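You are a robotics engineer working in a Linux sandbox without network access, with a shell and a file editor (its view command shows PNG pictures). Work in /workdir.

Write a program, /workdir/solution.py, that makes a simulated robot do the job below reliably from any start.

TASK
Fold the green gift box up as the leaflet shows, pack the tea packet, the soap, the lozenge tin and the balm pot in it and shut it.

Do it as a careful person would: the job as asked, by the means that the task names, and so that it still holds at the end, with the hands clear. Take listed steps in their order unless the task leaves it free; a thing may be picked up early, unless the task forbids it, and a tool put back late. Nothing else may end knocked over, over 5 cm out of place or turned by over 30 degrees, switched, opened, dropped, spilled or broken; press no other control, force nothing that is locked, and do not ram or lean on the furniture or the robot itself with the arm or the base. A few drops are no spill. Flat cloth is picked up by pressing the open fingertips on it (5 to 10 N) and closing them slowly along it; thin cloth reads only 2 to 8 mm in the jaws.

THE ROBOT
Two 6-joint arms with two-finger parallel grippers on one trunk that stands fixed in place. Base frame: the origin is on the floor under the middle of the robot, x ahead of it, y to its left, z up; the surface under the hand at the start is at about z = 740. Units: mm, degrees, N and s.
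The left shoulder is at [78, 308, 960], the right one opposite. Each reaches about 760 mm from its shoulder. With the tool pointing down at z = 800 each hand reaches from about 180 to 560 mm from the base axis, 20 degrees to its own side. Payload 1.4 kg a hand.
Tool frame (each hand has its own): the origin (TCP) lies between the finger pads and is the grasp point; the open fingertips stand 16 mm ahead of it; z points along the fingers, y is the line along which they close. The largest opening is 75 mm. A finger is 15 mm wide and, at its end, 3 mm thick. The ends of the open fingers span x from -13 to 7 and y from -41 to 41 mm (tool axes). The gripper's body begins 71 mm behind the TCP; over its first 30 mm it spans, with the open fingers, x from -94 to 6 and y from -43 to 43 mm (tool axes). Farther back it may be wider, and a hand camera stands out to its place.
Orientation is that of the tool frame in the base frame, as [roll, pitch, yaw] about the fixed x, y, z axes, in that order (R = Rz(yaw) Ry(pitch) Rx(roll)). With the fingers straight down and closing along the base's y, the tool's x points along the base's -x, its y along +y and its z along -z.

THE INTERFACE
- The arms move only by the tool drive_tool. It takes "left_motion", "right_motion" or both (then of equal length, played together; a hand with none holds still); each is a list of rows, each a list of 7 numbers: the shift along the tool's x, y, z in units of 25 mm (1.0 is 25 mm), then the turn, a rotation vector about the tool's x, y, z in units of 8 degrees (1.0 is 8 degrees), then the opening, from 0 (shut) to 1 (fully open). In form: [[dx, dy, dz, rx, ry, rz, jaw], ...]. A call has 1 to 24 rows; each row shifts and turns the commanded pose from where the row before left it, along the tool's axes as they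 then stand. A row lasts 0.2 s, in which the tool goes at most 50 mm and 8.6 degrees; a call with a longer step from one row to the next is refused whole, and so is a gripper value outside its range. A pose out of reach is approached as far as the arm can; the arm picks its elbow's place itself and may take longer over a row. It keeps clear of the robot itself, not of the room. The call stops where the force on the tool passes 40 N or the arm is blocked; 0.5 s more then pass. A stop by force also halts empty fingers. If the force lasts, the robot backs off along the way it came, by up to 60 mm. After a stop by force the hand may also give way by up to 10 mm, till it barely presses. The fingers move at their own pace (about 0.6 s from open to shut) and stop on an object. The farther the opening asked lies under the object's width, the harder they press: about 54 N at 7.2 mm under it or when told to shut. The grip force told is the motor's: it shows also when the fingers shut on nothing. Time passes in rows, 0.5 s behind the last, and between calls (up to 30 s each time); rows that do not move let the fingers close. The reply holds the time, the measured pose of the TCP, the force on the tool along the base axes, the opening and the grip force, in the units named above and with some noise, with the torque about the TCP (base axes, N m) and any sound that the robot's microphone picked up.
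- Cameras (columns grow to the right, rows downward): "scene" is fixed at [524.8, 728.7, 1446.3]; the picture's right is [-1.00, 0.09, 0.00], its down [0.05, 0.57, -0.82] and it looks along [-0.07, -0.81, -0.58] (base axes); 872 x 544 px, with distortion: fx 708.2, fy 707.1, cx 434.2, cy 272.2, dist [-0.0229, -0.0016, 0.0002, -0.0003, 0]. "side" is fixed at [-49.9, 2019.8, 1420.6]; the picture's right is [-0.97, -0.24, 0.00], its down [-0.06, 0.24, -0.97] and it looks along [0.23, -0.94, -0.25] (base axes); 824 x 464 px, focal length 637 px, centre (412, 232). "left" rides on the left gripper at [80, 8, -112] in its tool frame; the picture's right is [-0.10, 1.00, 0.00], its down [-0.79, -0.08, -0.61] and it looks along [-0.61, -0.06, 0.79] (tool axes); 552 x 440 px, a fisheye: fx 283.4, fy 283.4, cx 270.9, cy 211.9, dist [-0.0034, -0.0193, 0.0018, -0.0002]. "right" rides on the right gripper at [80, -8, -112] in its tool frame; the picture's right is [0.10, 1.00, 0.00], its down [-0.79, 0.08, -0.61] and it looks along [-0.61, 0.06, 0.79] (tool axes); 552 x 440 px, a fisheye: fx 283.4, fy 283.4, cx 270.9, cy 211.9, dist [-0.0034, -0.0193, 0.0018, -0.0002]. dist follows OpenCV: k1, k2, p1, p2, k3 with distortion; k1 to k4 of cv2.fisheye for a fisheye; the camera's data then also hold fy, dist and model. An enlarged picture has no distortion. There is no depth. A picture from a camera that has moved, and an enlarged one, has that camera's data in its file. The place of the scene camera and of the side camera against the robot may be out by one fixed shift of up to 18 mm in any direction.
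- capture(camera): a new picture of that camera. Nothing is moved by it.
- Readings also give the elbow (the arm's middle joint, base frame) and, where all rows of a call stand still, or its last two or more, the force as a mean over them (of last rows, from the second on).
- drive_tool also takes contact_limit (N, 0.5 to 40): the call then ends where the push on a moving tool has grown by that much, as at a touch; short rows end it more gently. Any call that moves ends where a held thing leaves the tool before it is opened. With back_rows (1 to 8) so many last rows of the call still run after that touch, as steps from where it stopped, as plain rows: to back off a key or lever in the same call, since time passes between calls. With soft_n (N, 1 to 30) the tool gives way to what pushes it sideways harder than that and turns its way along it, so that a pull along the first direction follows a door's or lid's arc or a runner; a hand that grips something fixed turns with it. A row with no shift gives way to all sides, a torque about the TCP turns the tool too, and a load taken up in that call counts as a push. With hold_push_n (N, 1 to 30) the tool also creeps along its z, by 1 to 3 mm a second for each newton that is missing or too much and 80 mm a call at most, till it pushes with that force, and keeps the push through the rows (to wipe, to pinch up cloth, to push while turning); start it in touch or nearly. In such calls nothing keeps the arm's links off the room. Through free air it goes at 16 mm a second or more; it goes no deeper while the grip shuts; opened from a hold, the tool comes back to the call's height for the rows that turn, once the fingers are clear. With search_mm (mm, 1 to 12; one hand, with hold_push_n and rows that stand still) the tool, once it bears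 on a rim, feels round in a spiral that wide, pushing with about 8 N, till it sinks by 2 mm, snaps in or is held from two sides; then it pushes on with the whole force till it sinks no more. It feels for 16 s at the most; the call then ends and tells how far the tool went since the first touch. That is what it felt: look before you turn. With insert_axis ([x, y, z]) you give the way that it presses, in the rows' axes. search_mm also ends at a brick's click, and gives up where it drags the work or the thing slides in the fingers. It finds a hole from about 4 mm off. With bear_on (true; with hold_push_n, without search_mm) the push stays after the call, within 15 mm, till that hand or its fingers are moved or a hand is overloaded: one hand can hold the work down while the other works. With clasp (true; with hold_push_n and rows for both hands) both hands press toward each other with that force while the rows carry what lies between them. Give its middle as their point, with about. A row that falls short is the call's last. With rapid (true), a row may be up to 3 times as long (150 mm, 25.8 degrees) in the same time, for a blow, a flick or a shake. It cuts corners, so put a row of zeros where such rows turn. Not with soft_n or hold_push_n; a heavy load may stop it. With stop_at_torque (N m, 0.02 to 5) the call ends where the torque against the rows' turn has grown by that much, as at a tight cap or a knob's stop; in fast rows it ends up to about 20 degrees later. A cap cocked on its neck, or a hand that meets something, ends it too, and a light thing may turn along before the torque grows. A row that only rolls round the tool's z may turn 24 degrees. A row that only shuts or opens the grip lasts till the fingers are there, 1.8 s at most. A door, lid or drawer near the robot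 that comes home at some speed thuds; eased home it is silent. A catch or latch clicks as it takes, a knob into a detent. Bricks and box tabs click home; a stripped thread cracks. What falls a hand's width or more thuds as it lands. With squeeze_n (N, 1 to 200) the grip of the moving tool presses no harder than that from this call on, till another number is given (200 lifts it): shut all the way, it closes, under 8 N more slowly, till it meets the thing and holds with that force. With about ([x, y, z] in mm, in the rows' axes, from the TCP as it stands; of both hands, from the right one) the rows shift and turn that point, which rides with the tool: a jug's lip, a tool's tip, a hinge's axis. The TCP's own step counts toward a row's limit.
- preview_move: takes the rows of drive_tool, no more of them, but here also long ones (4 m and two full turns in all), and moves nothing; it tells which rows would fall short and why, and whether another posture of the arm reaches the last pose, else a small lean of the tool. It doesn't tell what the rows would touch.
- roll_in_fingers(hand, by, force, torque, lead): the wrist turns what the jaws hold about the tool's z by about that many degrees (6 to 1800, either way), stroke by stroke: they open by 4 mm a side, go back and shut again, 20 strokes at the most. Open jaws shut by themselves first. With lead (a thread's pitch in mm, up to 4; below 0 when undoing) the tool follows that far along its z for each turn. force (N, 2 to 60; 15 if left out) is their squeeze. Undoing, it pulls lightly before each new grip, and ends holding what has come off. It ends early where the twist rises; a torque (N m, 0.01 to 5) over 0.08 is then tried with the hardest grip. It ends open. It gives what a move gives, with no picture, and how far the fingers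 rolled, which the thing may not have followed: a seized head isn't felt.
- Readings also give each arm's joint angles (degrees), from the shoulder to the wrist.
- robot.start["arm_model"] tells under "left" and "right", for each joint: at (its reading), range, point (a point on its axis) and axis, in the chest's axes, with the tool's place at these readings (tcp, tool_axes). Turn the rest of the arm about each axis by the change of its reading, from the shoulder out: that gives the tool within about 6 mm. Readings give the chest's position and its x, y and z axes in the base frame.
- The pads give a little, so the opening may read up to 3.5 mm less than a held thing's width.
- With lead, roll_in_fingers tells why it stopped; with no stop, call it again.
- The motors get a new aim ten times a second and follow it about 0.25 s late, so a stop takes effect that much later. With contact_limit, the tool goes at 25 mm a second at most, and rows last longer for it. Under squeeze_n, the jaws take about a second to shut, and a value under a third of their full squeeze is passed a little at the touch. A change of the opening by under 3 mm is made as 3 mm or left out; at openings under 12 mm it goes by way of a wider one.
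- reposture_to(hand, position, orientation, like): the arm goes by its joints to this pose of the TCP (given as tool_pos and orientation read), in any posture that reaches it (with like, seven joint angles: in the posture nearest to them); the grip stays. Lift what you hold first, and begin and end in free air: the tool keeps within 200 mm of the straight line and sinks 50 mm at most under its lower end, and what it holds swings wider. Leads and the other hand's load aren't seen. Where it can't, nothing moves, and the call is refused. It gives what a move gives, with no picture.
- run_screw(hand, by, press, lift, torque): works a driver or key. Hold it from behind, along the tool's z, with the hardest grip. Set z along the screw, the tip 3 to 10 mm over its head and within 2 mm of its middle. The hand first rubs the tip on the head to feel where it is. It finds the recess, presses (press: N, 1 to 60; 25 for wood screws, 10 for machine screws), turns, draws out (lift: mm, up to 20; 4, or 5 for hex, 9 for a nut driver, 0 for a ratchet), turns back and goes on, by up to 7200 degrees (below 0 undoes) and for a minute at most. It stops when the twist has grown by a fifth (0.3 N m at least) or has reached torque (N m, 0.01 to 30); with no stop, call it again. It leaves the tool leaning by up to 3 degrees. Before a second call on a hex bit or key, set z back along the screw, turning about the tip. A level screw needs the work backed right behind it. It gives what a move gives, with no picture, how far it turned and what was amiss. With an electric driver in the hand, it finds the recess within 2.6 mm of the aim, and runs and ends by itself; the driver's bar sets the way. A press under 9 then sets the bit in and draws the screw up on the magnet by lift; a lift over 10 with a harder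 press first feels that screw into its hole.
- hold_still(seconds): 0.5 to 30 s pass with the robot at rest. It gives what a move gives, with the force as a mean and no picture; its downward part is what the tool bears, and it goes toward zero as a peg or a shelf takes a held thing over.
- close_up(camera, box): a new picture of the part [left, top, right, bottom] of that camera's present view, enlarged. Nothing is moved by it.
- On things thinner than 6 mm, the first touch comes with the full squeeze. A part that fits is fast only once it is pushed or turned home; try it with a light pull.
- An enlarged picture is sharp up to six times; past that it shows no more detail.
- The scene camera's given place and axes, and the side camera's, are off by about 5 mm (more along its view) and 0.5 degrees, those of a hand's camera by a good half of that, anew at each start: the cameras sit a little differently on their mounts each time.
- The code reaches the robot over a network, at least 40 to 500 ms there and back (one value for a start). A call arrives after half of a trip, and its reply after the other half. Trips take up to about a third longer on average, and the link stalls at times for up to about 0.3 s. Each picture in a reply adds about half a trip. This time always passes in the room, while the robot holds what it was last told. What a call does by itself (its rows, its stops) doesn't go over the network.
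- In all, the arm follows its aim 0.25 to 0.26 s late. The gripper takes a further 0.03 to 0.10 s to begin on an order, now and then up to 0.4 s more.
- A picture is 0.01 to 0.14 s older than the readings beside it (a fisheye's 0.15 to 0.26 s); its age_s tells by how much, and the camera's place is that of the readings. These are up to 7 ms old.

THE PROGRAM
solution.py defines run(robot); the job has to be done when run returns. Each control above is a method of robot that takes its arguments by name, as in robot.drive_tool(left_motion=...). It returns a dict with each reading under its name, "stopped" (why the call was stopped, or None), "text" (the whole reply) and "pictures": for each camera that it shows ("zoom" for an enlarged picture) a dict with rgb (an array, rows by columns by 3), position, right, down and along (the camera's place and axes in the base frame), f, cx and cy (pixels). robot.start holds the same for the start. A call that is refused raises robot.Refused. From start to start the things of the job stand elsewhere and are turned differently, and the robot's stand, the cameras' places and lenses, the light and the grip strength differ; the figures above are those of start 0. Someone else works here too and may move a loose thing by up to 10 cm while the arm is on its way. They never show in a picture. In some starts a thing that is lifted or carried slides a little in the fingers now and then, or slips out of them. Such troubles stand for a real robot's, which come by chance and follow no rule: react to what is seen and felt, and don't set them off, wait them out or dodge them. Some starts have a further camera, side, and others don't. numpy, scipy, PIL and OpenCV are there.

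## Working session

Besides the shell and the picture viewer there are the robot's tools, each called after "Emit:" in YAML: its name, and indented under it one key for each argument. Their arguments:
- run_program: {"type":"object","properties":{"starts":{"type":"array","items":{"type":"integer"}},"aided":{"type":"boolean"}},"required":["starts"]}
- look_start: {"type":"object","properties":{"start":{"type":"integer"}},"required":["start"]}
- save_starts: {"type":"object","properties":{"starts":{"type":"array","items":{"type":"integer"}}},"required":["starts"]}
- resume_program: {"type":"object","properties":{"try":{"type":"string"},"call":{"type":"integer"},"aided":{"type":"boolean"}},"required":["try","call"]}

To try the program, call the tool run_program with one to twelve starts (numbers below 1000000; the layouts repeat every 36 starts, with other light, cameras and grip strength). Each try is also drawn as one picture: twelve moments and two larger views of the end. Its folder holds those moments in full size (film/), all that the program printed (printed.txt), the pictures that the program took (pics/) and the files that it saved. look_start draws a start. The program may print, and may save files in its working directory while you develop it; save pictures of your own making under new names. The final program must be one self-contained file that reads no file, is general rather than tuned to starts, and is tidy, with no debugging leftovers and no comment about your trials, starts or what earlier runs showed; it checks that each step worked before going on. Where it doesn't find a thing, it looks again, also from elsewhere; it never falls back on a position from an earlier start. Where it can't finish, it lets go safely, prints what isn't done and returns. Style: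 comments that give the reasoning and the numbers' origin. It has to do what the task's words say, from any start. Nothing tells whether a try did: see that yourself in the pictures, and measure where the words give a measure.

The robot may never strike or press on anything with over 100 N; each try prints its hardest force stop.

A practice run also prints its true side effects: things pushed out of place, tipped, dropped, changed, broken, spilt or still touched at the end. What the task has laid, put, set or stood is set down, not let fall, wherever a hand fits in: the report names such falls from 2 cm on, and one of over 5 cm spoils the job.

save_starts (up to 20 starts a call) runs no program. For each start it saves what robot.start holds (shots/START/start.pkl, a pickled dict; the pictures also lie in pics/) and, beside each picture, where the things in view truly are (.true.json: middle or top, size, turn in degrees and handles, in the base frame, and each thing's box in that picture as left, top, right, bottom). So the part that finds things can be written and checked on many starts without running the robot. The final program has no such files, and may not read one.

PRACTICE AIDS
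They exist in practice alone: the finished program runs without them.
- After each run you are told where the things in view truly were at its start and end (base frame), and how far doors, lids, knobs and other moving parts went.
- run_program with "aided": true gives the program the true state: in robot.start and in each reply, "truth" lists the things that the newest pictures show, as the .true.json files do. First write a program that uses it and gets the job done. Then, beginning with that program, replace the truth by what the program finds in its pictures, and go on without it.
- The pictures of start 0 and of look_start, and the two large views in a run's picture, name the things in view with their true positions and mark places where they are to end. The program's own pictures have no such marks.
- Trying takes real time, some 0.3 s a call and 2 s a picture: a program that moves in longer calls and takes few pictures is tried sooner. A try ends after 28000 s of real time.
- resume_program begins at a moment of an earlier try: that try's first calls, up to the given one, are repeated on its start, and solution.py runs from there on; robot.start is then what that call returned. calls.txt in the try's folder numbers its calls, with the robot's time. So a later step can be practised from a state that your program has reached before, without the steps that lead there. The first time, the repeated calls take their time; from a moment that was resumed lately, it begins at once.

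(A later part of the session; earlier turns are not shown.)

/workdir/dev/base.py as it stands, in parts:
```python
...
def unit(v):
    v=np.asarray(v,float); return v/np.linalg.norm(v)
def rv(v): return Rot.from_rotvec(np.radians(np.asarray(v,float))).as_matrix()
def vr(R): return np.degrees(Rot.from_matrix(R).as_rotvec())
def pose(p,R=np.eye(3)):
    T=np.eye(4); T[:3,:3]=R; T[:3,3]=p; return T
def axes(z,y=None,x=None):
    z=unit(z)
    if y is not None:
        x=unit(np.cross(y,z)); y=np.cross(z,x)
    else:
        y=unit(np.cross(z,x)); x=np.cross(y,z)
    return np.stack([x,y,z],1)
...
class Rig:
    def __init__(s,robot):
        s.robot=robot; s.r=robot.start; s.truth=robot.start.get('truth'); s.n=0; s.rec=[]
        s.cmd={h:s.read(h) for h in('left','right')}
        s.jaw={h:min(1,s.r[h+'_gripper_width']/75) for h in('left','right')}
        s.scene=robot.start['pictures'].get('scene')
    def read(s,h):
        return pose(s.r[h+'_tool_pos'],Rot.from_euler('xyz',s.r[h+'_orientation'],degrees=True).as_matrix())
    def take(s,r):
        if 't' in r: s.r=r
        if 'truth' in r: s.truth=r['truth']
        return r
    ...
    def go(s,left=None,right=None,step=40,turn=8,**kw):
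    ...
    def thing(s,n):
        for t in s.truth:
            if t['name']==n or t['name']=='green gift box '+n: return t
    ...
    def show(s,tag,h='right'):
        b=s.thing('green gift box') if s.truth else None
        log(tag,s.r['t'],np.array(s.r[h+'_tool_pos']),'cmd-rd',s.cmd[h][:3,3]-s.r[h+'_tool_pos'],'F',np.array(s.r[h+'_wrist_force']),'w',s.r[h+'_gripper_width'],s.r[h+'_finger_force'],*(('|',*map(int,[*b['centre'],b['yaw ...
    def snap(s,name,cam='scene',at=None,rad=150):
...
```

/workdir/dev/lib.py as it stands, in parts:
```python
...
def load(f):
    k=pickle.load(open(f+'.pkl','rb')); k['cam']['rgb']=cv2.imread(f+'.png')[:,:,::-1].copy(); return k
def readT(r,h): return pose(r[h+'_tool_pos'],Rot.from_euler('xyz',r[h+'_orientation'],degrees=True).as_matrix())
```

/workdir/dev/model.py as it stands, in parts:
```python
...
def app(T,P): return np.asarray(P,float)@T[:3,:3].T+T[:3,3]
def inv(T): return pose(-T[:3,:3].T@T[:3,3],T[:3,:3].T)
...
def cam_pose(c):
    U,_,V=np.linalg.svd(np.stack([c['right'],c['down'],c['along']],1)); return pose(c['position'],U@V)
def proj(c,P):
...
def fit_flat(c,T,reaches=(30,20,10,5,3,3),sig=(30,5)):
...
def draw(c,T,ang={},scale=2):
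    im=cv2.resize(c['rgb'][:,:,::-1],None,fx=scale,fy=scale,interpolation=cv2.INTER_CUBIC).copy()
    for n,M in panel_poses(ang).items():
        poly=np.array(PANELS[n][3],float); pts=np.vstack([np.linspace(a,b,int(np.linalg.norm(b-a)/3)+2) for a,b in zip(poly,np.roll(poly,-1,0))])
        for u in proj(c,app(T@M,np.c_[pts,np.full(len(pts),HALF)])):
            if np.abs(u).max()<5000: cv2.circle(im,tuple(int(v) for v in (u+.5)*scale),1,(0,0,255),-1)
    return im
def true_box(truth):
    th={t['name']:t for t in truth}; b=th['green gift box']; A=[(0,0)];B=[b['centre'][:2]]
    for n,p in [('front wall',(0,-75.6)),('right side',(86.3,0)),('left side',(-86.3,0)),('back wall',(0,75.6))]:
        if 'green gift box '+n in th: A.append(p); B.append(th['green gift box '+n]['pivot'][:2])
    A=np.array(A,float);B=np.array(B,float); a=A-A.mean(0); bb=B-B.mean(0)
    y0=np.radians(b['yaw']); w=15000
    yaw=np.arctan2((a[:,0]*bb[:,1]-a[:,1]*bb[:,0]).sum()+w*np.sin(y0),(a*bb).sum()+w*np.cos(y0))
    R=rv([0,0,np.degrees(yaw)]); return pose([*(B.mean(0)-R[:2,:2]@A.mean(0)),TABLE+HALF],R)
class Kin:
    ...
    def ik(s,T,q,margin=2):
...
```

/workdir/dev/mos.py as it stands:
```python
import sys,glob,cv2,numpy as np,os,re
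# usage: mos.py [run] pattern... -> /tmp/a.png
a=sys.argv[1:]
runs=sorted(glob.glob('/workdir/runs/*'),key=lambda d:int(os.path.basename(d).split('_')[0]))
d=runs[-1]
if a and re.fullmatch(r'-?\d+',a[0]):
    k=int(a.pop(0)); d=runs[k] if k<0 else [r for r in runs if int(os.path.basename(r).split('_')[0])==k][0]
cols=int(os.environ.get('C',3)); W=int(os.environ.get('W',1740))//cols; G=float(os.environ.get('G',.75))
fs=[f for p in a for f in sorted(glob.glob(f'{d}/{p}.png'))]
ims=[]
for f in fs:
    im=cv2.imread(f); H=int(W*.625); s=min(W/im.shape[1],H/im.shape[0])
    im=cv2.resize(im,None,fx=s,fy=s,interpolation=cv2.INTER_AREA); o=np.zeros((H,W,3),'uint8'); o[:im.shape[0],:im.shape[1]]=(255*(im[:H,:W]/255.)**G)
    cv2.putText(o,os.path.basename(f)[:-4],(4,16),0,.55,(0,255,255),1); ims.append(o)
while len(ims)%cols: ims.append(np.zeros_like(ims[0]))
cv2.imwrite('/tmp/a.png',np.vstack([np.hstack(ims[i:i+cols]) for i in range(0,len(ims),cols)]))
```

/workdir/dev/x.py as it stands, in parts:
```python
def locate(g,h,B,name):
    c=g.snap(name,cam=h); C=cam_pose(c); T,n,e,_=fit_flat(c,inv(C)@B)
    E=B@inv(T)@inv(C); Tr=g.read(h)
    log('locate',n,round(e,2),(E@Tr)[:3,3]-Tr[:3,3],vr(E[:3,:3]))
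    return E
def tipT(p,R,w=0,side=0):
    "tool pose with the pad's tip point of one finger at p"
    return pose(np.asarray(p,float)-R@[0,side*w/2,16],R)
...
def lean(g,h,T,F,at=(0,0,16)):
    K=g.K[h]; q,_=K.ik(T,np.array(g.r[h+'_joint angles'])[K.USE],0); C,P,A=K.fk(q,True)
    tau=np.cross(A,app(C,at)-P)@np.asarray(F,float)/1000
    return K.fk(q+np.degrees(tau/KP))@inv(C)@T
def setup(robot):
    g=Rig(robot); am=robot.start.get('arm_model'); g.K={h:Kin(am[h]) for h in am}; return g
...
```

View /tmp/a.png

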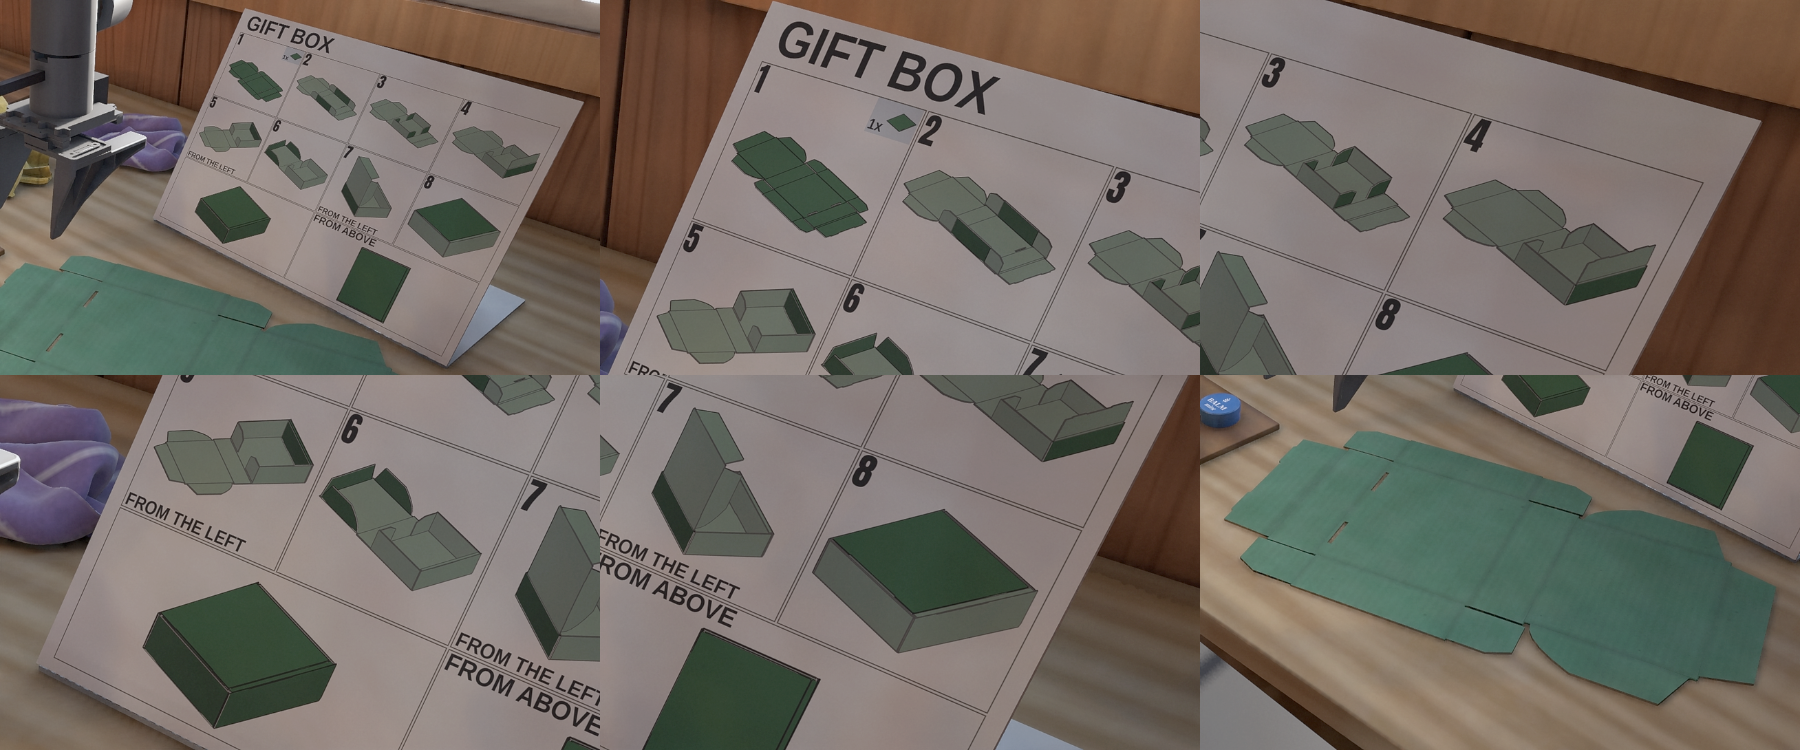

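```bash
cd /workdir/dev; cat lib.py geo.py | head -80; cat > /tmp/r.py <<'E'
import sys; sys.path.insert(0,'/workdir/dev')
from lib import *
st=pickle.load(open('/workdir/shots/0/start.pkl','rb'))
m=st['arm_model']['right']; K=Kin(m)
for k in m: print(k,np.round(np.array(m[k]),2).tolist())
q0=np.array(m['at'])[K.USE]
for z in(741,790,850,950):
  print('z',z)
  for tilt in(-40,-30,-20,-10,0,10,20,30,45,60):
    ok=[]
    for r in range(150,760,10):
        R=rv([0,-tilt,0])@axes([0,0,-1],y=[0,1,0]); T=pose(np.array([60+r,-300,z])-R[:,2]*16,R)
        q,e=K.ik(T,[0,20,90,70,90,0],1)
        if e<1: ok.append(r)
    print(' ',tilt,(ok[0],ok[-1]) if ok else None,end=';')
  print()
E
python3 /tmp/r.py
```

```text
import os,glob
_d=os.path.dirname(os.path.abspath(__file__))
exec(open(_d+'/base.py').read().replace("open('log.txt','w')","__import__('sys').stdout"))
exec(open(_d+'/model.py').read())
def load(f):
    k=pickle.load(open(f+'.pkl','rb')); k['cam']['rgb']=cv2.imread(f+'.png')[:,:,::-1].copy(); return k
def readT(r,h): return pose(r[h+'_tool_pos'],Rot.from_euler('xyz',r[h+'_orientation'],degrees=True).as_matrix())
import json,glob,pickle,numpy as np,cv2
acc={}
def things(i):
    th={}
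    for f in glob.glob(f'/workdir/shots/{i}/pics/*.true.json'):
        for t in json.load(open(f))['things']: th.setdefault(t['name'],t)
    return th
def frame(th):
    b=th['green gift box']; c=np.array(b['centre']); a=np.radians(b['yaw'])
    R=np.array([[np.cos(a),-np.sin(a),0],[np.sin(a),np.cos(a),0],[0,0,1]])
    return c,R
if __name__=='__main__':
  for i in range(36):
    th=things(i); c,R=frame(th)
    for n,t in th.items():
        if not n.startswith('green'): continue
        d=acc.setdefault(n,{})
        for k in ['centre','pivot','top']:
            if k in t: d.setdefault(k,[]).append(R.T@(np.array(t[k])-c))
        if 'handles' in t: d.setdefault('h',[]).append(R.T@(np.array(t['handles'][0])-c))
        if 'axis' in t: d.setdefault('axis',[]).append(R.T@np.array(t['axis']))
        if 'shut_open' in t: d.setdefault('so',[]).append(t['shut_open'])
  np.set_printoptions(precision=1,suppress=True)
  for n,d in acc.items(): print(n,len(next(iter(d.values()))),{k:np.mean(v,0) for k,v in d.items()})
  s=set()
  for i in range(36): s|=set(things(i))
  print(s)
at [19.13, 18.05, 0.0, 90.24, 71.89, 89.75, 19.11]
range [[-148.0, 173.0], [-88.0, 118.0], [0.0, 0.0], [2.0, 175.0], [-88.0, 88.0], [2.0, 178.0], [-118.0, 118.0]]
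point [[60.0, -300.0, -40.9], [78.9, -293.4, 0.0], [78.9, -293.4, 0.0], [156.2, -266.6, 251.0], [393.7, -184.2, 231.1], [430.8, -171.4, 157.0], [393.4, -184.2, 121.8]]
axis [[0.0, 0.0, 1.0], [-0.33, 0.94, 0.0], [0.0, 0.0, 0.0], [-0.33, 0.94, 0.0], [-0.33, 0.94, 0.0], [-0.94, -0.33, 0.0], [-0.0, 0.0, -1.0]]Traceback (most recent call last):
    return bound(*args, **kwds)
numpy._core._exceptions._UFuncOutputCastingError: Cannot cast ufunc 'multiply' output from dtype('float64') to dtype('bool') with casting rule 'same_kind'

During handling of the above exception, another exception occurred:

Traceback (most recent call last):
  File "/tmp/r.py", line 5, in <module>
    for k in m: print(k,np.round(np.array(m[k]),2).tolist())
                        ~~~~~~~~^^^^^^^^^^^^^^^^^^
numpy._core._exceptions._UFuncOutputCastingError: Cannot cast ufunc 'multiply' output from dtype('float64') to dtype('bool') with casting rule 'same_kind'
```

```bash
cd /workdir/dev; sed -i 's/^for k in m: .*/print({k:m[k] for k in m if k not in("at","range","point","axis")})/' /tmp/r.py; python3 /tmp/r.py; cat cam.py | head -40
```

```text
{'slides': [False, False, False, False, False, False, False], 'tcp': [348.8, -183.8, -9.0], 'tool_axes': [[-1.0, -0.0004, 0.0045], [-0.0003, 1.0, 0.0031], [-0.0045, 0.0031, -1.0]]}
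z 741
  -40 (150, 290);  -30 (150, 340);  -20 (150, 390);  -10 (150, 440);  0 (150, 490);  10 (150, 530);  20 (150, 580);  30 (200, 620);  45 (260, 680);  60 (350, 730);
z 790
  -40 (150, 270);  -30 (150, 330);  -20 (150, 380);  -10 (150, 430);  0 (150, 480);  10 (150, 530);  20 (150, 570);  30 (160, 620);  45 (250, 680);  60 (310, 730);
z 850
  -40 (150, 230);  -30 (150, 290);  -20 (150, 350);  -10 (150, 410);  0 (150, 460);  10 (150, 510);  20 (150, 560);  30 (150, 610);  45 (150, 670);  60 (290, 730);
z 950
  -40 None;  -30 None;  -20 (150, 200);  -10 (150, 310);  0 (150, 390);  10 (150, 460);  20 (150, 520);  30 (150, 570);  45 (150, 640);  60 (170, 710);
import numpy as np, cv2
def project(cam, P):
    P=np.asarray(P,float)-np.asarray(cam['position'],float)
    x=P@np.asarray(cam['right']); y=P@np.asarray(cam['down']); z=P@np.asarray(cam['along'])
    f=cam['f']; fy=cam.get('fy',f); m=cam.get('model')
    if m=='fisheye':
        r=np.hypot(x,y)+1e-9; t=np.arctan2(r,z); k=cam['dist']
        td=t*(1+k[0]*t**2+k[1]*t**4+k[2]*t**6+k[3]*t**8)
        a=x/r*td; b=y/r*td
    else:
        z=np.maximum(z,1e-3)
        a=x/z; b=y/z
        if m=='radial':
            k1,k2,p1,p2,k3=cam['dist']; r2=a*a+b*b; s=1+k1*r2+k2*r2**2+k3*r2**3
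            a,b=a*s+2*p1*a*b+p2*(r2+2*a*a), b*s+p1*(r2+2*b*b)+2*p2*a*b
    return np.stack([f*a+cam['cx'],fy*b+cam['cy']],-1)
def rect(cam,img,c,R,xr,yr,s,z=1):
    xs=np.arange(xr[0],xr[1],1/s); ys=np.arange(yr[0],yr[1],1/s)
    # image: columns = box y, rows = box x
    Y,X=np.meshgrid(ys,xs)
    P=c+np.stack([X,Y,np.full_like(X,z)],-1)@R.T
    uv=project(cam,P).astype('float32')
    return cv2.remap(img,uv[...,0],uv[...,1],cv2.INTER_CUBIC)
```

```bash
cd /workdir/dev; cat > top.py <<'E'
from lib import *
def ortho(c,x0=150,x1=850,y0=-720,y1=330,res=3.5,z=741):
    X,Y=np.meshgrid(np.arange(x1,x0,-res),np.arange(y1,y0,-res),indexing='ij')
    uv=proj(c,app(inv(cam_pose(c)),np.stack([X,Y,X*0+z],-1))).astype('f4')
    return cv2.remap(c['rgb'],uv[...,0],uv[...,1],cv2.INTER_LINEAR)
if __name__=='__main__':
  ims=[]
  for i in range(36):
    st=pickle.load(open(f'/workdir/shots/{i}/start.pkl','rb')); im=ortho(st['pictures']['scene'])[:,:,::-1].copy()
    im=(255*(im/255.)**.7).astype('u1')
    P=lambda x,y:(int((330-y)/3.5),int((850-x)/3.5))
    for y in(300,-300): cv2.circle(im,P(60,y),int(520/3.5),(255,255,0),1)
    cv2.drawMarker(im,P(400,-220),(0,0,255),0,8)
    cv2.putText(im,str(i),(4,16),0,.55,(0,255,255),2); ims.append(im)
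  cv2.imwrite('/tmp/a.png',np.vstack([np.hstack(ims[i:i+6]) for i in range(0,36,6)]))
E
python3 top.py
```

```text
(no output)
```

View /tmp/a.png

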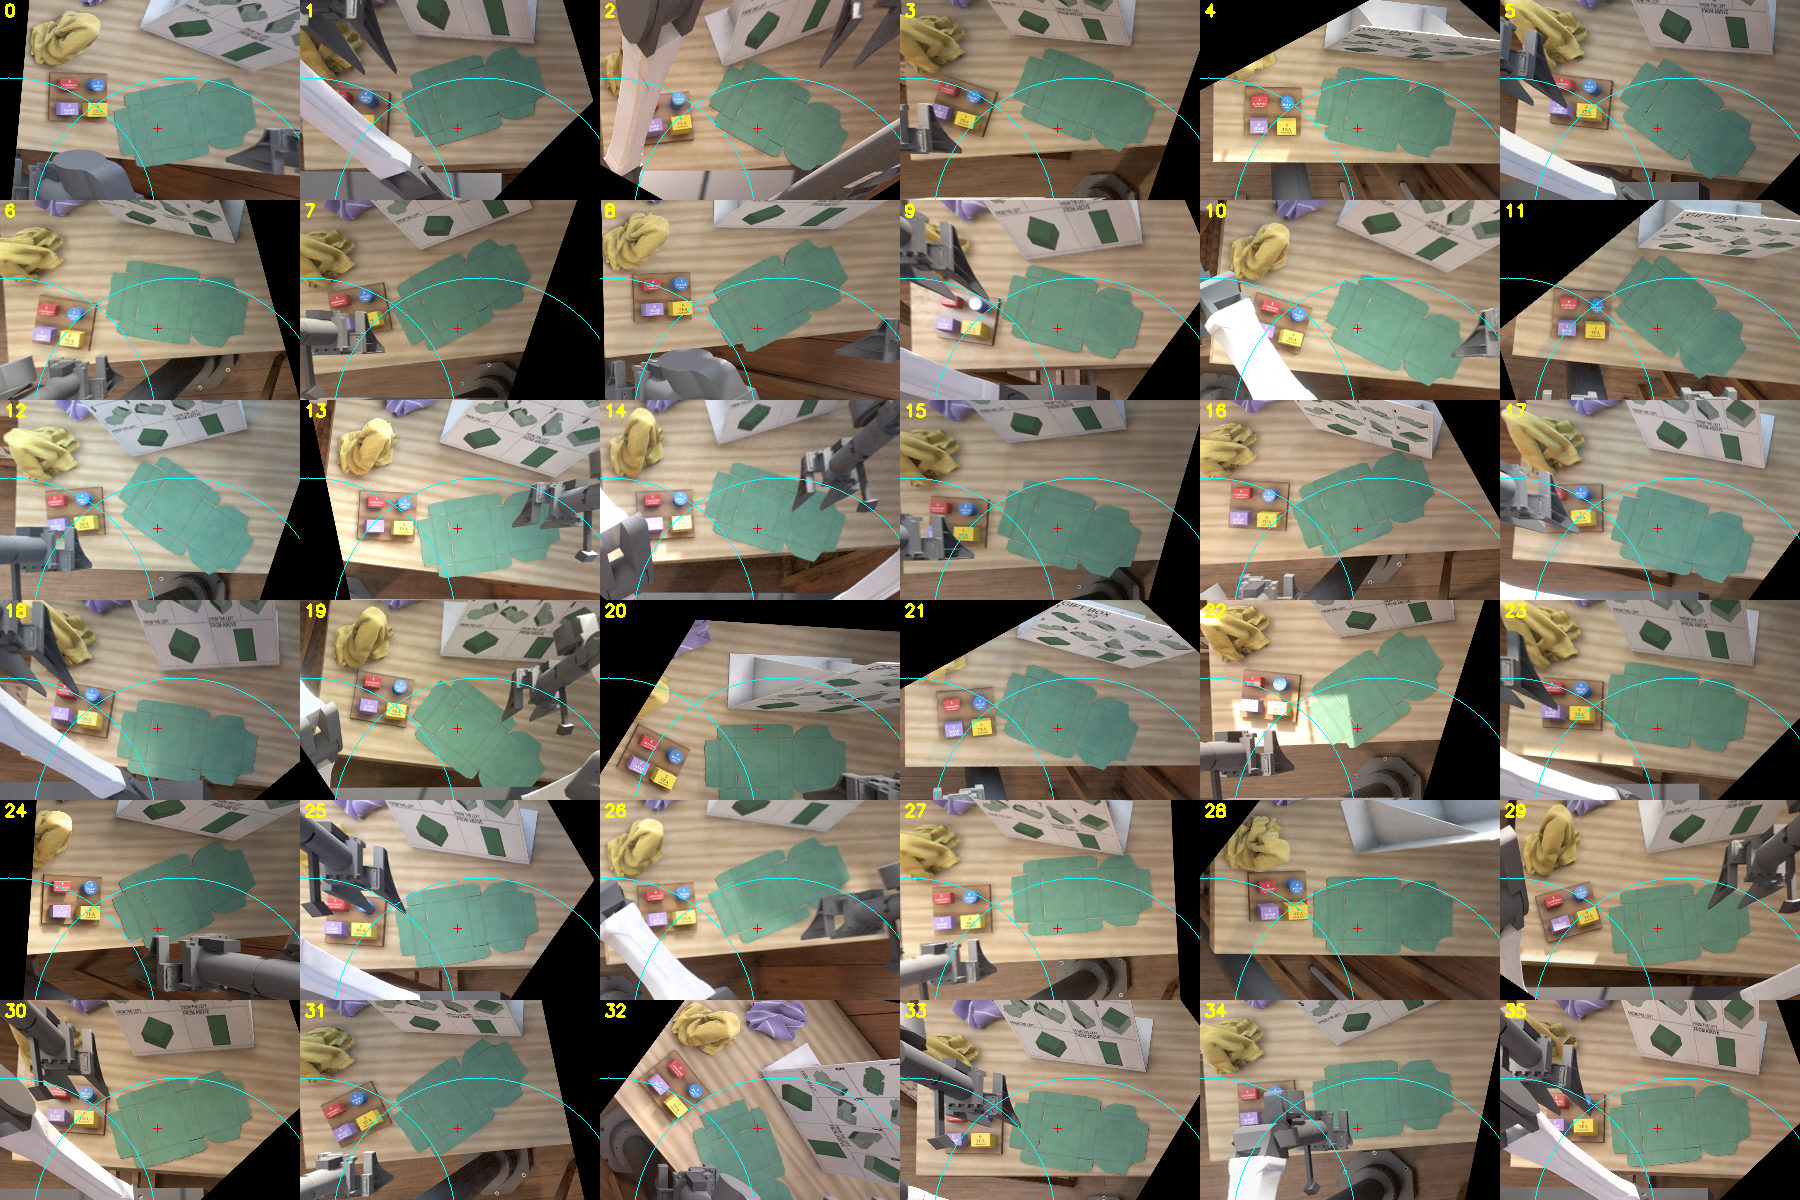

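```bash
cd /workdir/dev; tail -4 ../runs/015_start6/calls.txt | cut -c1-200
cat > e6.py <<'E'
def run(robot):
    g=setup(robot); h='right'; g.jaw[h]=.4
    g.scene=g.snap('sc'); B=true_box(g.truth)
    R0=axes([0,0,-1],y=[1,0,0])
    def tips(): 
        T=inv(M)@g.read(h); w=g.r['right_gripper_width']; return f'A{app(T,[0,-w/2,16])[::2]} B{app(T,[0,w/2,16])[::2]} el{np.degrees(np.arctan2(-T[2,2],-T[0,2])):.0f}'
    def P(phi,w,dz,y=0): return tipT([xa,y,HALF+dz],rv([0,-phi,0])@R0,w,-1)
    def L(phi,w,dz,F=16): return lean(g,h,M@P(phi,w,dz),[0,0,-F],[0,-w/2,16])
    xa=86.3-75-20
    g.go(right=[pose([0,0,50])@g.cmd[h],(B@P(0,75,70),1)]); E=locate(g,h,B,'l0'); M=inv(E)@B
    dz=-6
    g.go(right=[M@P(0,75,5),lean(g,h,M@P(0,75,dz),[0,0,-8])],step=25); g.snap('d0'); g.show('down '+tips())
    B1=pose([440,-230,740.8],rv([0,0,180])); d=unit(B1[:3,3]-B[:3,3])
    g.go(right=[lean(g,h,inv(E)@B1@P(0,75,dz),[0,0,-8]+d*3)],step=12); g.show('drag '+tips())
    g.go(right=[g.read(h),pose([0,0,70])@g.read(h)]); g.show('up')
    for k in range(3):
        B=true_box(g.truth); th=g.thing('right side')['now']; a=min(60,68-max(0,48.3*np.cos(np.radians(th)))); xa=86.3-a
        g.go(right=[(inv(E)@B@P(0,75,60),1)]); E=locate(g,h,B,f'l{k+1}'); M=inv(E)@B; at=app(B,[70,0,25])
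        g.go(right=[M@P(0,75,5),L(3,75,dz)],step=25); g.snap(f's{k}a',at=at,rad=130); g.show('down '+tips())
        way=[(8,70),(14,64),(18,58),(20,52),(20,44),(20,36),(20,28),(16,20),(12,15)]
        g.go(right=[(L(phi,w,dz,18),w/75) for phi,w in way[:5]],squeeze_n=15); g.show('half '+tips()); g.snap(f's{k}b',at=at,rad=130)
        g.go(right=[(L(phi,w,dz,18),w/75) for phi,w in way[5:]]); g.show('full '+tips()); g.snap(f's{k}c',at=at,rad=130)
        if k==2: g.take(robot.hold_still(seconds=20)); g.show('dwell')
        g.go(right=[M@P(12,15,dz),(M@P(10,75,dz+25),1),M@P(5,75,70)],step=15); g.show('rel'); g.snap(f's{k}d',at=at,rad=130)
E
./mk base.py model.py x.py e6.py
```

```text
48 89.0 s drive_tool
49 90.8 s drive_tool
50 121.6 s hold_still
51 121.8 s close_up
```

Emit:
resume_program:
  try: "015_start6"
  call: 50
  aided: true

```text
start 6: the program ran to its end; ended at 187 s after 38 calls; force stops 1, the hardest at 40 N; side effects: none; picture: runs/016_start6/film.png
truly, at the start (base frame, mm): green gift box middle [497.0, -212.0, 741.0], turned 171.0 degrees; tea packet middle [379.0, 76.0, 758.0], turned -97.0 degrees; green gift box inside top [497.0, -214.0, 742.0], turned 171.0 degrees; soap middle [395.0, 170.0, 758.0], turned -97.0 degrees; lozenge tin middle [478.0, 156.0, 757.0], turned -97.0 degrees; balm pot middle [462.0, 62.0, 757.0], turned -99.0 degrees; green gift box right side middle [388.0, -195.0, 741.0], turned to 0.0 degrees (shut 90.0, open 0.0); green gift box right back ear middle [372.0, -293.0, 741.0], turned to 0.0 degrees (shut 90.0, open 0.0); goods board middle [429.0, 116.0, 744.0], turned -99.0 degrees; green gift box right front ear middle [404.0, -94.0, 741.0], turned to -0.0 degrees (shut 90.0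, open 0.0); green gift box back wall middle [481.0, -311.0, 741.0], turned to -0.0 degrees (shut 90.0, open 0.0); green gift box right lid wing middle [365.0, -392.0, 741.0], turned to 0.0 degrees (shut 90.0, open 0.0); green gift box front wall middle [513.0, -113.0, 741.0], turned to -0.0 degrees (shut 90.0, open 0.0); green gift box wall top middle [517.0, -87.0, 741.0], turned to -0.0 degrees (shut 90.0, open 0.0); green gift box inner wall middle [521.0, -60.0, 741.0], turned to -0.0 degrees (shut 90.0, open 0.0); green gift box lid middle [466.0, -405.0, 741.0], turned to 0.0 degrees (shut 90.0, open 0.0)
truly, at the end (base frame, mm): green gift box middle [476.0, -233.0, 741.0], turned -180.0 degrees; tea packet middle [379.0, 76.0, 758.0], turned -97.0 degrees; green gift box inside top [476.0, -234.0, 743.0], turned -180.0 degrees; soap middle [395.0, 170.0, 758.0], turned -97.0 degrees; lozenge tin middle [478.0, 156.0, 757.0], turned -97.0 degrees; balm pot middle [462.0, 62.0, 757.0], turned -99.0 degrees; green gift box right side middle [369.0, -233.0, 753.0], turned to 28.5 degrees (shut 90.0, open 0.0); green gift box right front ear middle [369.0, -131.0, 753.0], turned to -0.1 degrees (shut 90.0, open 0.0); green gift box right back ear middle [369.0, -332.0, 753.0], turned to -0.2 degrees (shut 90.0, open 0.0); green gift box front wall middle [476.0, -133.0, 741.0], turned to 0.0 degrees (shut 90.0, open 0.0); green gift box back wall middle [476.0, -333.0, 741.0], turned to -0.0 degrees (shut 90.0, open 0.0); green gift box wall top middle [476.0, -106.0, 741.0], turned to 0.0 degrees (shut 90.0, open 0.0); green gift box inner wall middle [476.0, -79.0, 741.0], turned to 0.0 degrees (shut 90.0, open 0.0); green gift box left side middle [587.0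, -233.0, 741.0], turned to 0.5 degrees (shut 90.0, open 0.0); green gift box right lid wing middle [376.0, -432.0, 742.0], turned to 0.8 degrees (shut 90.0, open 0.0); green gift box left front ear middle [587.0, -131.0, 742.0], turned to 0.4 degrees (shut 90.0, open 0.0)
truly, parts that move: green gift box right side turns from 90 (shut) to 0 (open) degrees: 0 at the start, 0 to 140.2 on the way, 28.5 at the end; green gift box right back ear turns from 90 (shut) to 0 (open) degrees: 0 at the start, -5.9 to 0 on the way, -0.2 at the end; green gift box right front ear turns from 90 (shut) to 0 (open) degrees: -0 at the start, -5.9 to -0 on the way, -0.1 at the end; green gift box back wall turns from 90 (shut) to 0 (open) degrees: -0 at the start, -1 to 2.1 on the way, -0 at the end; green gift box right lid wing turns from 90 (shut) to 0 (open) degrees: 0 at the start, 0 to 0.8 on the way, 0.8 at the end; green gift box front wall turns from 90 (shut) to 0 (open) degrees: -0 at the start, -0 to 0.6 on the way, 0 at the end; green gift box wall top turns from 90 (shut) to 0 (open) degrees: -0 at the start, -0 to -0 on the way, 0 at the end; green gift box inner wall turns from 90 (shut) to 0 (open) degrees: -0 at the start, -0 to -0 on the way, 0 at the end
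```

```bash
cd /workdir/dev; ./lg; W=1600 C=4 python3 mos.py 's[012]?'
```

```text
== runs/016_start6
locate 129 0.12 [ 3.5  4.8 -8.8] [-0.3 -0.5  3.6]
down A[-2.6 -8.5] B[72.2 -7.3] el91 F [-2.2  0.2  6.3] w 74.8 0.0 | 528 -219 741 170 0 lbe:1 lfe:1 ls:1 rs:54
drag A[79.6 -9.6] B[153.6  -8.7] el91 F [5.9 1.9 7.2] w 75.0 0.0 | 452 -221 741 -180 0 lbe:1 lfe:1 ls:1 rs:54
up F [ 0.6 -0.1 -3.1] w 75.0 0.2 | 452 -221 741 -180 0 lbe:1 ls:1 rs:54
locate 112 0.1 [-9.1 -8.2  1.6] [-0.2 -1.   2.9]
down A[54.6  1.2] B[129.2   6.5] el94 F [-4.5 -0.1 21.5] w 74.8 0.1 | 454 -221 741 -180 0 lfe:1 ls:1 rs:54
half A[53.6  2.8] B[94.9 18.7] el111 F [-6.7  1.1 21.9] w 44.2 0.1 | 453 -221 741 -180 0 lbe:1 lfe:1 ls:1 rs:105
full A[61.5  2.8] B[85.8  9.8] el106 F [ 1.   2.4 22.3] w 25.3 8.6 | 453 -221 741 -180 0 lbe:1 lfe:1 ls:1 rbe:-5 rfe:-5 rs:139
rel F [1.8 0.9 0.3] w 75.0 0.0 | 465 -225 741 179 0 ls:1 rbe:-1 rfe:-1 rs:73
locate 108 0.11 [-14.4 -11.4   5. ] [-0.2 -1.4  3.3]
down A[32.7  4.3] B[106.9   7.7] el93 F [-3.3 -1.2 20.6] w 74.3 0.1 | 463 -225 741 179 0 lbe:1 ls:1 rbe:-1 rfe:-1 rs:40
half A[33.3  6.4] B[75.2 21.2] el110 F [-4.2 -0.5 23.2] w 44.4 0.0 | 462 -224 741 179 0 lbe:1 ls:1 rbe:-1 rfe:-1 rs:55
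full A[34.5  5.9] B[49.8  9.3] el102 F [ 2.9  3.3 21.5] w 15.6 0.0 | 461 -224 741 179 0 lbe:1 ls:1 rbe:-1 rfe:-1 rs:56
rel F [ 0.1  0.2 -1. ] w 75.0 0.0 | 466 -226 741 179 0 lbe:1 ls:1 rbe:-1 rfe:-1 rs:56
locate 107 0.15 [-2.   2.2 -3.7] [-0.9 -0.7  2.4]
  STOP stopped in row 5 (right hand): the force on the tool passed its limit at 40 N (the readings are from after the stop); the commanded pose is now the measured one
down A[54.4 -2.2] B[129.4   1.1] el93 F [0.6 1.3 0. ] w 75.0 0.1 | 472 -230 741 -180 0 rlw:1 rs:5
  NOTE ['stops so far: 1, the hardest at 40 N']
half A[55.9 -2.3] B[97.7 15. ] el113 F [ 2.6  2.9 19. ] w 45.3 0.1 | 471 -230 741 -180 0 rlw:1 rs:29
  NOTE ['stops so far: 1, the hardest at 40 N']
full A[58.2 -3. ] B[73.7  1.1] el105 F [-0.4  1.2 18.3] w 16.1 0.0 | 469 -230 741 -180 0 lbe:1 rs:29
dwell F [ 0.6  2.  19. ] w 16.1 0.1 | 470 -230 741 -180 0 lbe:1 rs:29
  NOTE ['stops so far: 1, the hardest at 40 N']
rel F [ 0.5 -0.1 -0.9] w 75.0 0.1 | 476 -233 741 -180 0 rlw:1 rs:28
```

View /tmp/a.png

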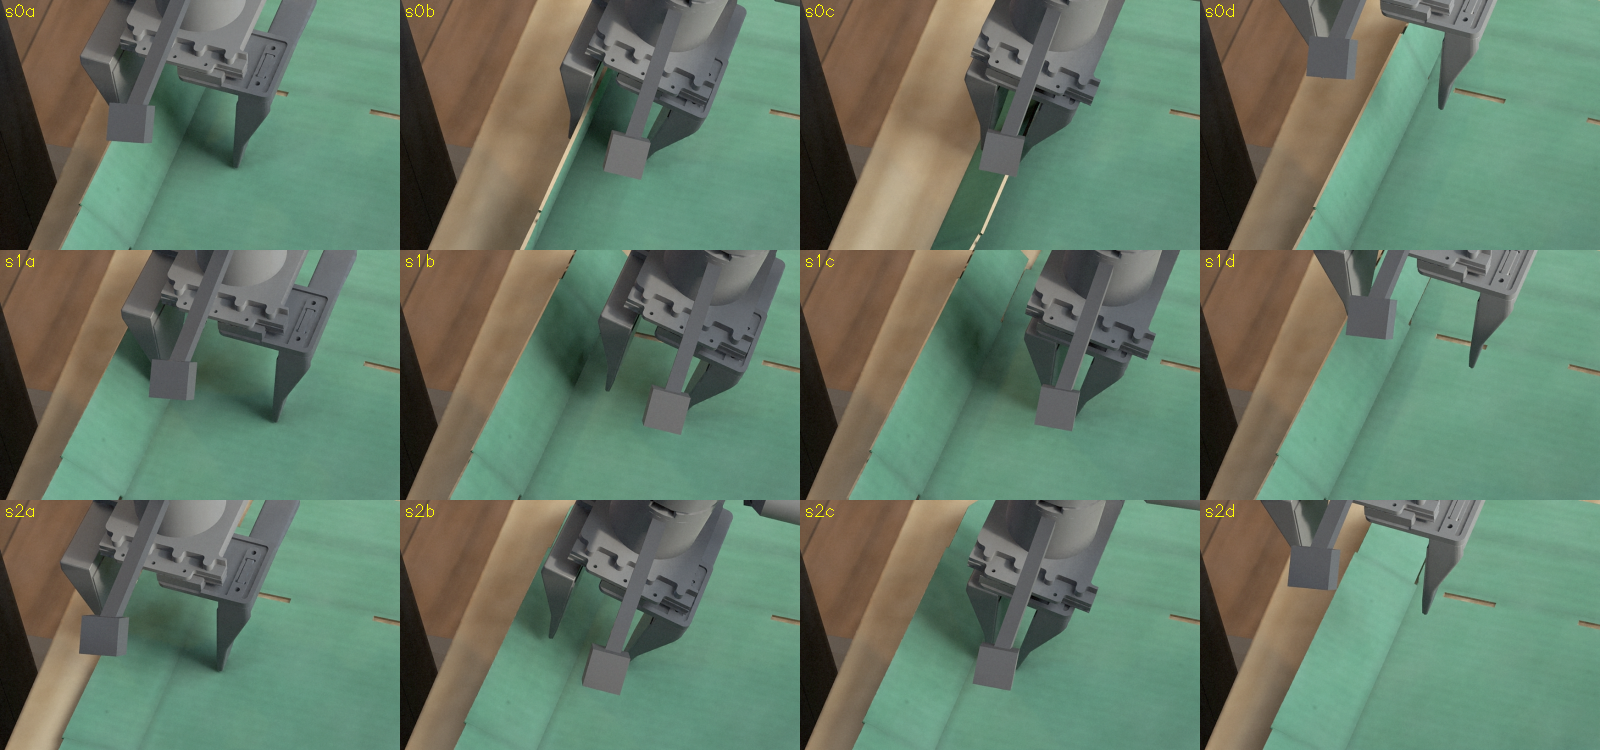

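```bash
cd /workdir/dev
cat > /tmp/v.py <<'E'
import sys; sys.path.insert(0,'/workdir/dev')
from lib import *
ims=[]
for n in('l0','l1','l2','l3'):
    k=load('/workdir/runs/016_start6/'+n); c=k['cam']; C=cam_pose(c)
    try: B=true_box(k['truth'])
    except KeyError: print('none'); continue
    T,m,e,_=fit_flat(c,inv(C)@B); E=B@inv(T)@inv(C); Tr=readT(k['r'],'right')
    print(n,m,B[:3,3],(E@Tr)[:3,3]-Tr[:3,3],vr(E[:3,:3]),c.get('age_s'),(inv(Tr)@C)[:3,3],k['r']['right_joint angles'])
    ims.append(draw(c,T,scale=1.5))
cv2.imwrite('/tmp/a.png',np.vstack([np.hstack(ims[:2]),np.hstack(ims[2:])]))
E
python3 /tmp/v.py; FULL=1 ./lg | cut -c1-150
```

```text
l0 129 [ 528.2 -219.4  740.8] [ 3.5  4.7 -8.8] [-0.3 -0.5  3.5] 0.21 [  79.4   -6.8 -111.6] [16.3, 48.5, 0.0, 70.0, 61.3, 90.3, -63.3]
l1 112 [ 452.4 -221.4  740.8] [-9.1 -8.2  1.6] [-0.2 -1.   2.9] 0.207 [  79.9   -6.3 -110.6] [22.1, 22.1, 0.0, 114.5, 44.0, 89.4, -64.4]
l2 108 [ 465.4 -224.6  740.8] [-14.4 -11.4   5. ] [-0.2 -1.4  3.3] 0.231 [  79.5   -5.9 -110.9] [19.8, 31.0, 0.0, 103.6, 46.4, 89.4, -66.3]
l3 107 [ 466.  -226.4  740.8] [-2.   2.2 -3.7] [-0.9 -0.7  2.4] 0.22 [  79.9   -6.4 -110.8] [20.7, 31.2, 0.0, 104.6, 45.3, 89.2, -64.1]
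== runs/016_start6
locate 129 0.12 [ 3.5  4.8 -8.8] [-0.3 -0.5  3.6]
down A[-2.6 -8.5] B[72.2 -7.3] el91 126.4 [ 489.9 -216.9  757.8] cmd-rd [ -7.1  -0.1 -20.4] F [-2.2  0.2  6.3] w 74.8 0.0 | 528 -219 741 170 0 lbe:1 l
drag A[79.6 -9.6] B[153.6  -8.7] el91 129.6 [ 402.8 -228.6  757.2] cmd-rd [-34.6  -4.5 -13.1] F [5.9 1.9 7.2] w 75.0 0.0 | 452 -221 741 -180 0 lbe:1 l
up 131.0 [ 398.3 -229.3  825.9] cmd-rd [4.5 0.7 1.3] F [ 0.6 -0.1 -3.1] w 75.0 0.2 | 452 -221 741 -180 0 lbe:1 ls:1 rs:54
locate 112 0.1 [-9.1 -8.2  1.6] [-0.2 -1.   2.9]
down A[54.6  1.2] B[129.2   6.5] el94 134.6 [ 369.9 -214.3  758.9] cmd-rd [-26.    1.5 -33.7] F [-4.5 -0.1 21.5] w 74.8 0.1 | 454 -221 741 -180 0 lfe:
half A[53.6  2.8] B[94.9 18.7] el111 137.0 [ 392.2 -215.   764.4] cmd-rd [ 10.1   8.3 -51.9] F [-6.7  1.1 21.9] w 44.2 0.1 | 453 -221 741 -180 0 lbe:1
full A[61.5  2.8] B[85.8  9.8] el106 139.2 [ 391.5 -214.8  760.4] cmd-rd [ 12.5   6.1 -48.8] F [ 1.   2.4 22.3] w 25.3 8.6 | 453 -221 741 -180 0 lbe:1
rel 142.4 [ 380.7 -215.3  828. ] cmd-rd [-1.5  0.9  0.9] F [1.8 0.9 0.3] w 75.0 0.0 | 465 -225 741 179 0 ls:1 rbe:-1 rfe:-1 rs:73
locate 108 0.11 [-14.4 -11.4   5. ] [-0.2 -1.4  3.3]
down A[32.7  4.3] B[106.9   7.7] el93 146.2 [ 409.7 -211.6  757.6] cmd-rd [-35.1   1.1 -40.6] F [-3.3 -1.2 20.6] w 74.3 0.1 | 463 -225 741 179 0 lbe:1
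half A[33.3  6.4] B[75.2 21.2] el110 148.7 [ 430.  -212.3  764. ] cmd-rd [  3.    6.2 -61.3] F [-4.2 -0.5 23.2] w 44.4 0.0 | 462 -224 741 179 0 lbe:1 
full A[34.5  5.9] B[49.8  9.3] el102 151.1 [ 440.1 -212.2  758.1] cmd-rd [ -5.6   4.  -56.3] F [ 2.9  3.3 21.5] w 15.6 0.0 | 461 -224 741 179 0 lbe:1 
rel 154.5 [ 412.2 -213.1  823.2] cmd-rd [-0.4  0.6  2.4] F [ 0.1  0.2 -1. ] w 75.0 0.0 | 466 -226 741 179 0 lbe:1 ls:1 rbe:-1 rfe:-1 rs:56
locate 107 0.15 [-2.   2.2 -3.7] [-0.9 -0.7  2.4]
  STOP stopped in row 5 (right hand): the force on the tool passed its limit at 40 N (the readings are from after the stop); the commanded pose is now
down A[54.4 -2.2] B[129.4   1.1] el93 158.2 [ 375.7 -223.3  760. ] cmd-rd [0. 0. 0.] F [0.6 1.3 0. ] w 75.0 0.1 | 472 -230 741 -180 0 rlw:1 rs:5
  NOTE ['stops so far: 1, the hardest at 40 N']
half A[55.9 -2.3] B[97.7 15. ] el113 160.7 [ 396.3 -223.7  765.4] cmd-rd [ 12.7   4.8 -47.7] F [ 2.6  2.9 19. ] w 45.3 0.1 | 471 -230 741 -180 0 rlw:1
  NOTE ['stops so far: 1, the hardest at 40 N']
full A[58.2 -3. ] B[73.7  1.1] el105 163.0 [ 405.1 -223.3  758.7] cmd-rd [  5.4   2.4 -42.1] F [-0.4  1.2 18.3] w 16.1 0.0 | 469 -230 741 -180 0 lbe:1
dwell 184.2 [ 405.2 -223.4  758.6] cmd-rd [  5.3   2.5 -42. ] F [ 0.6  2.  19. ] w 16.1 0.1 | 470 -230 741 -180 0 lbe:1 rs:29
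  NOTE ['stops so far: 1, the hardest at 40 N']
rel 187.0 [ 386.7 -226.8  831.1] cmd-rd [-0.6  0.3  3.3] F [ 0.5 -0.1 -0.9] w 75.0 0.1 | 476 -233 741 -180 0 rlw:1 rs:28
```

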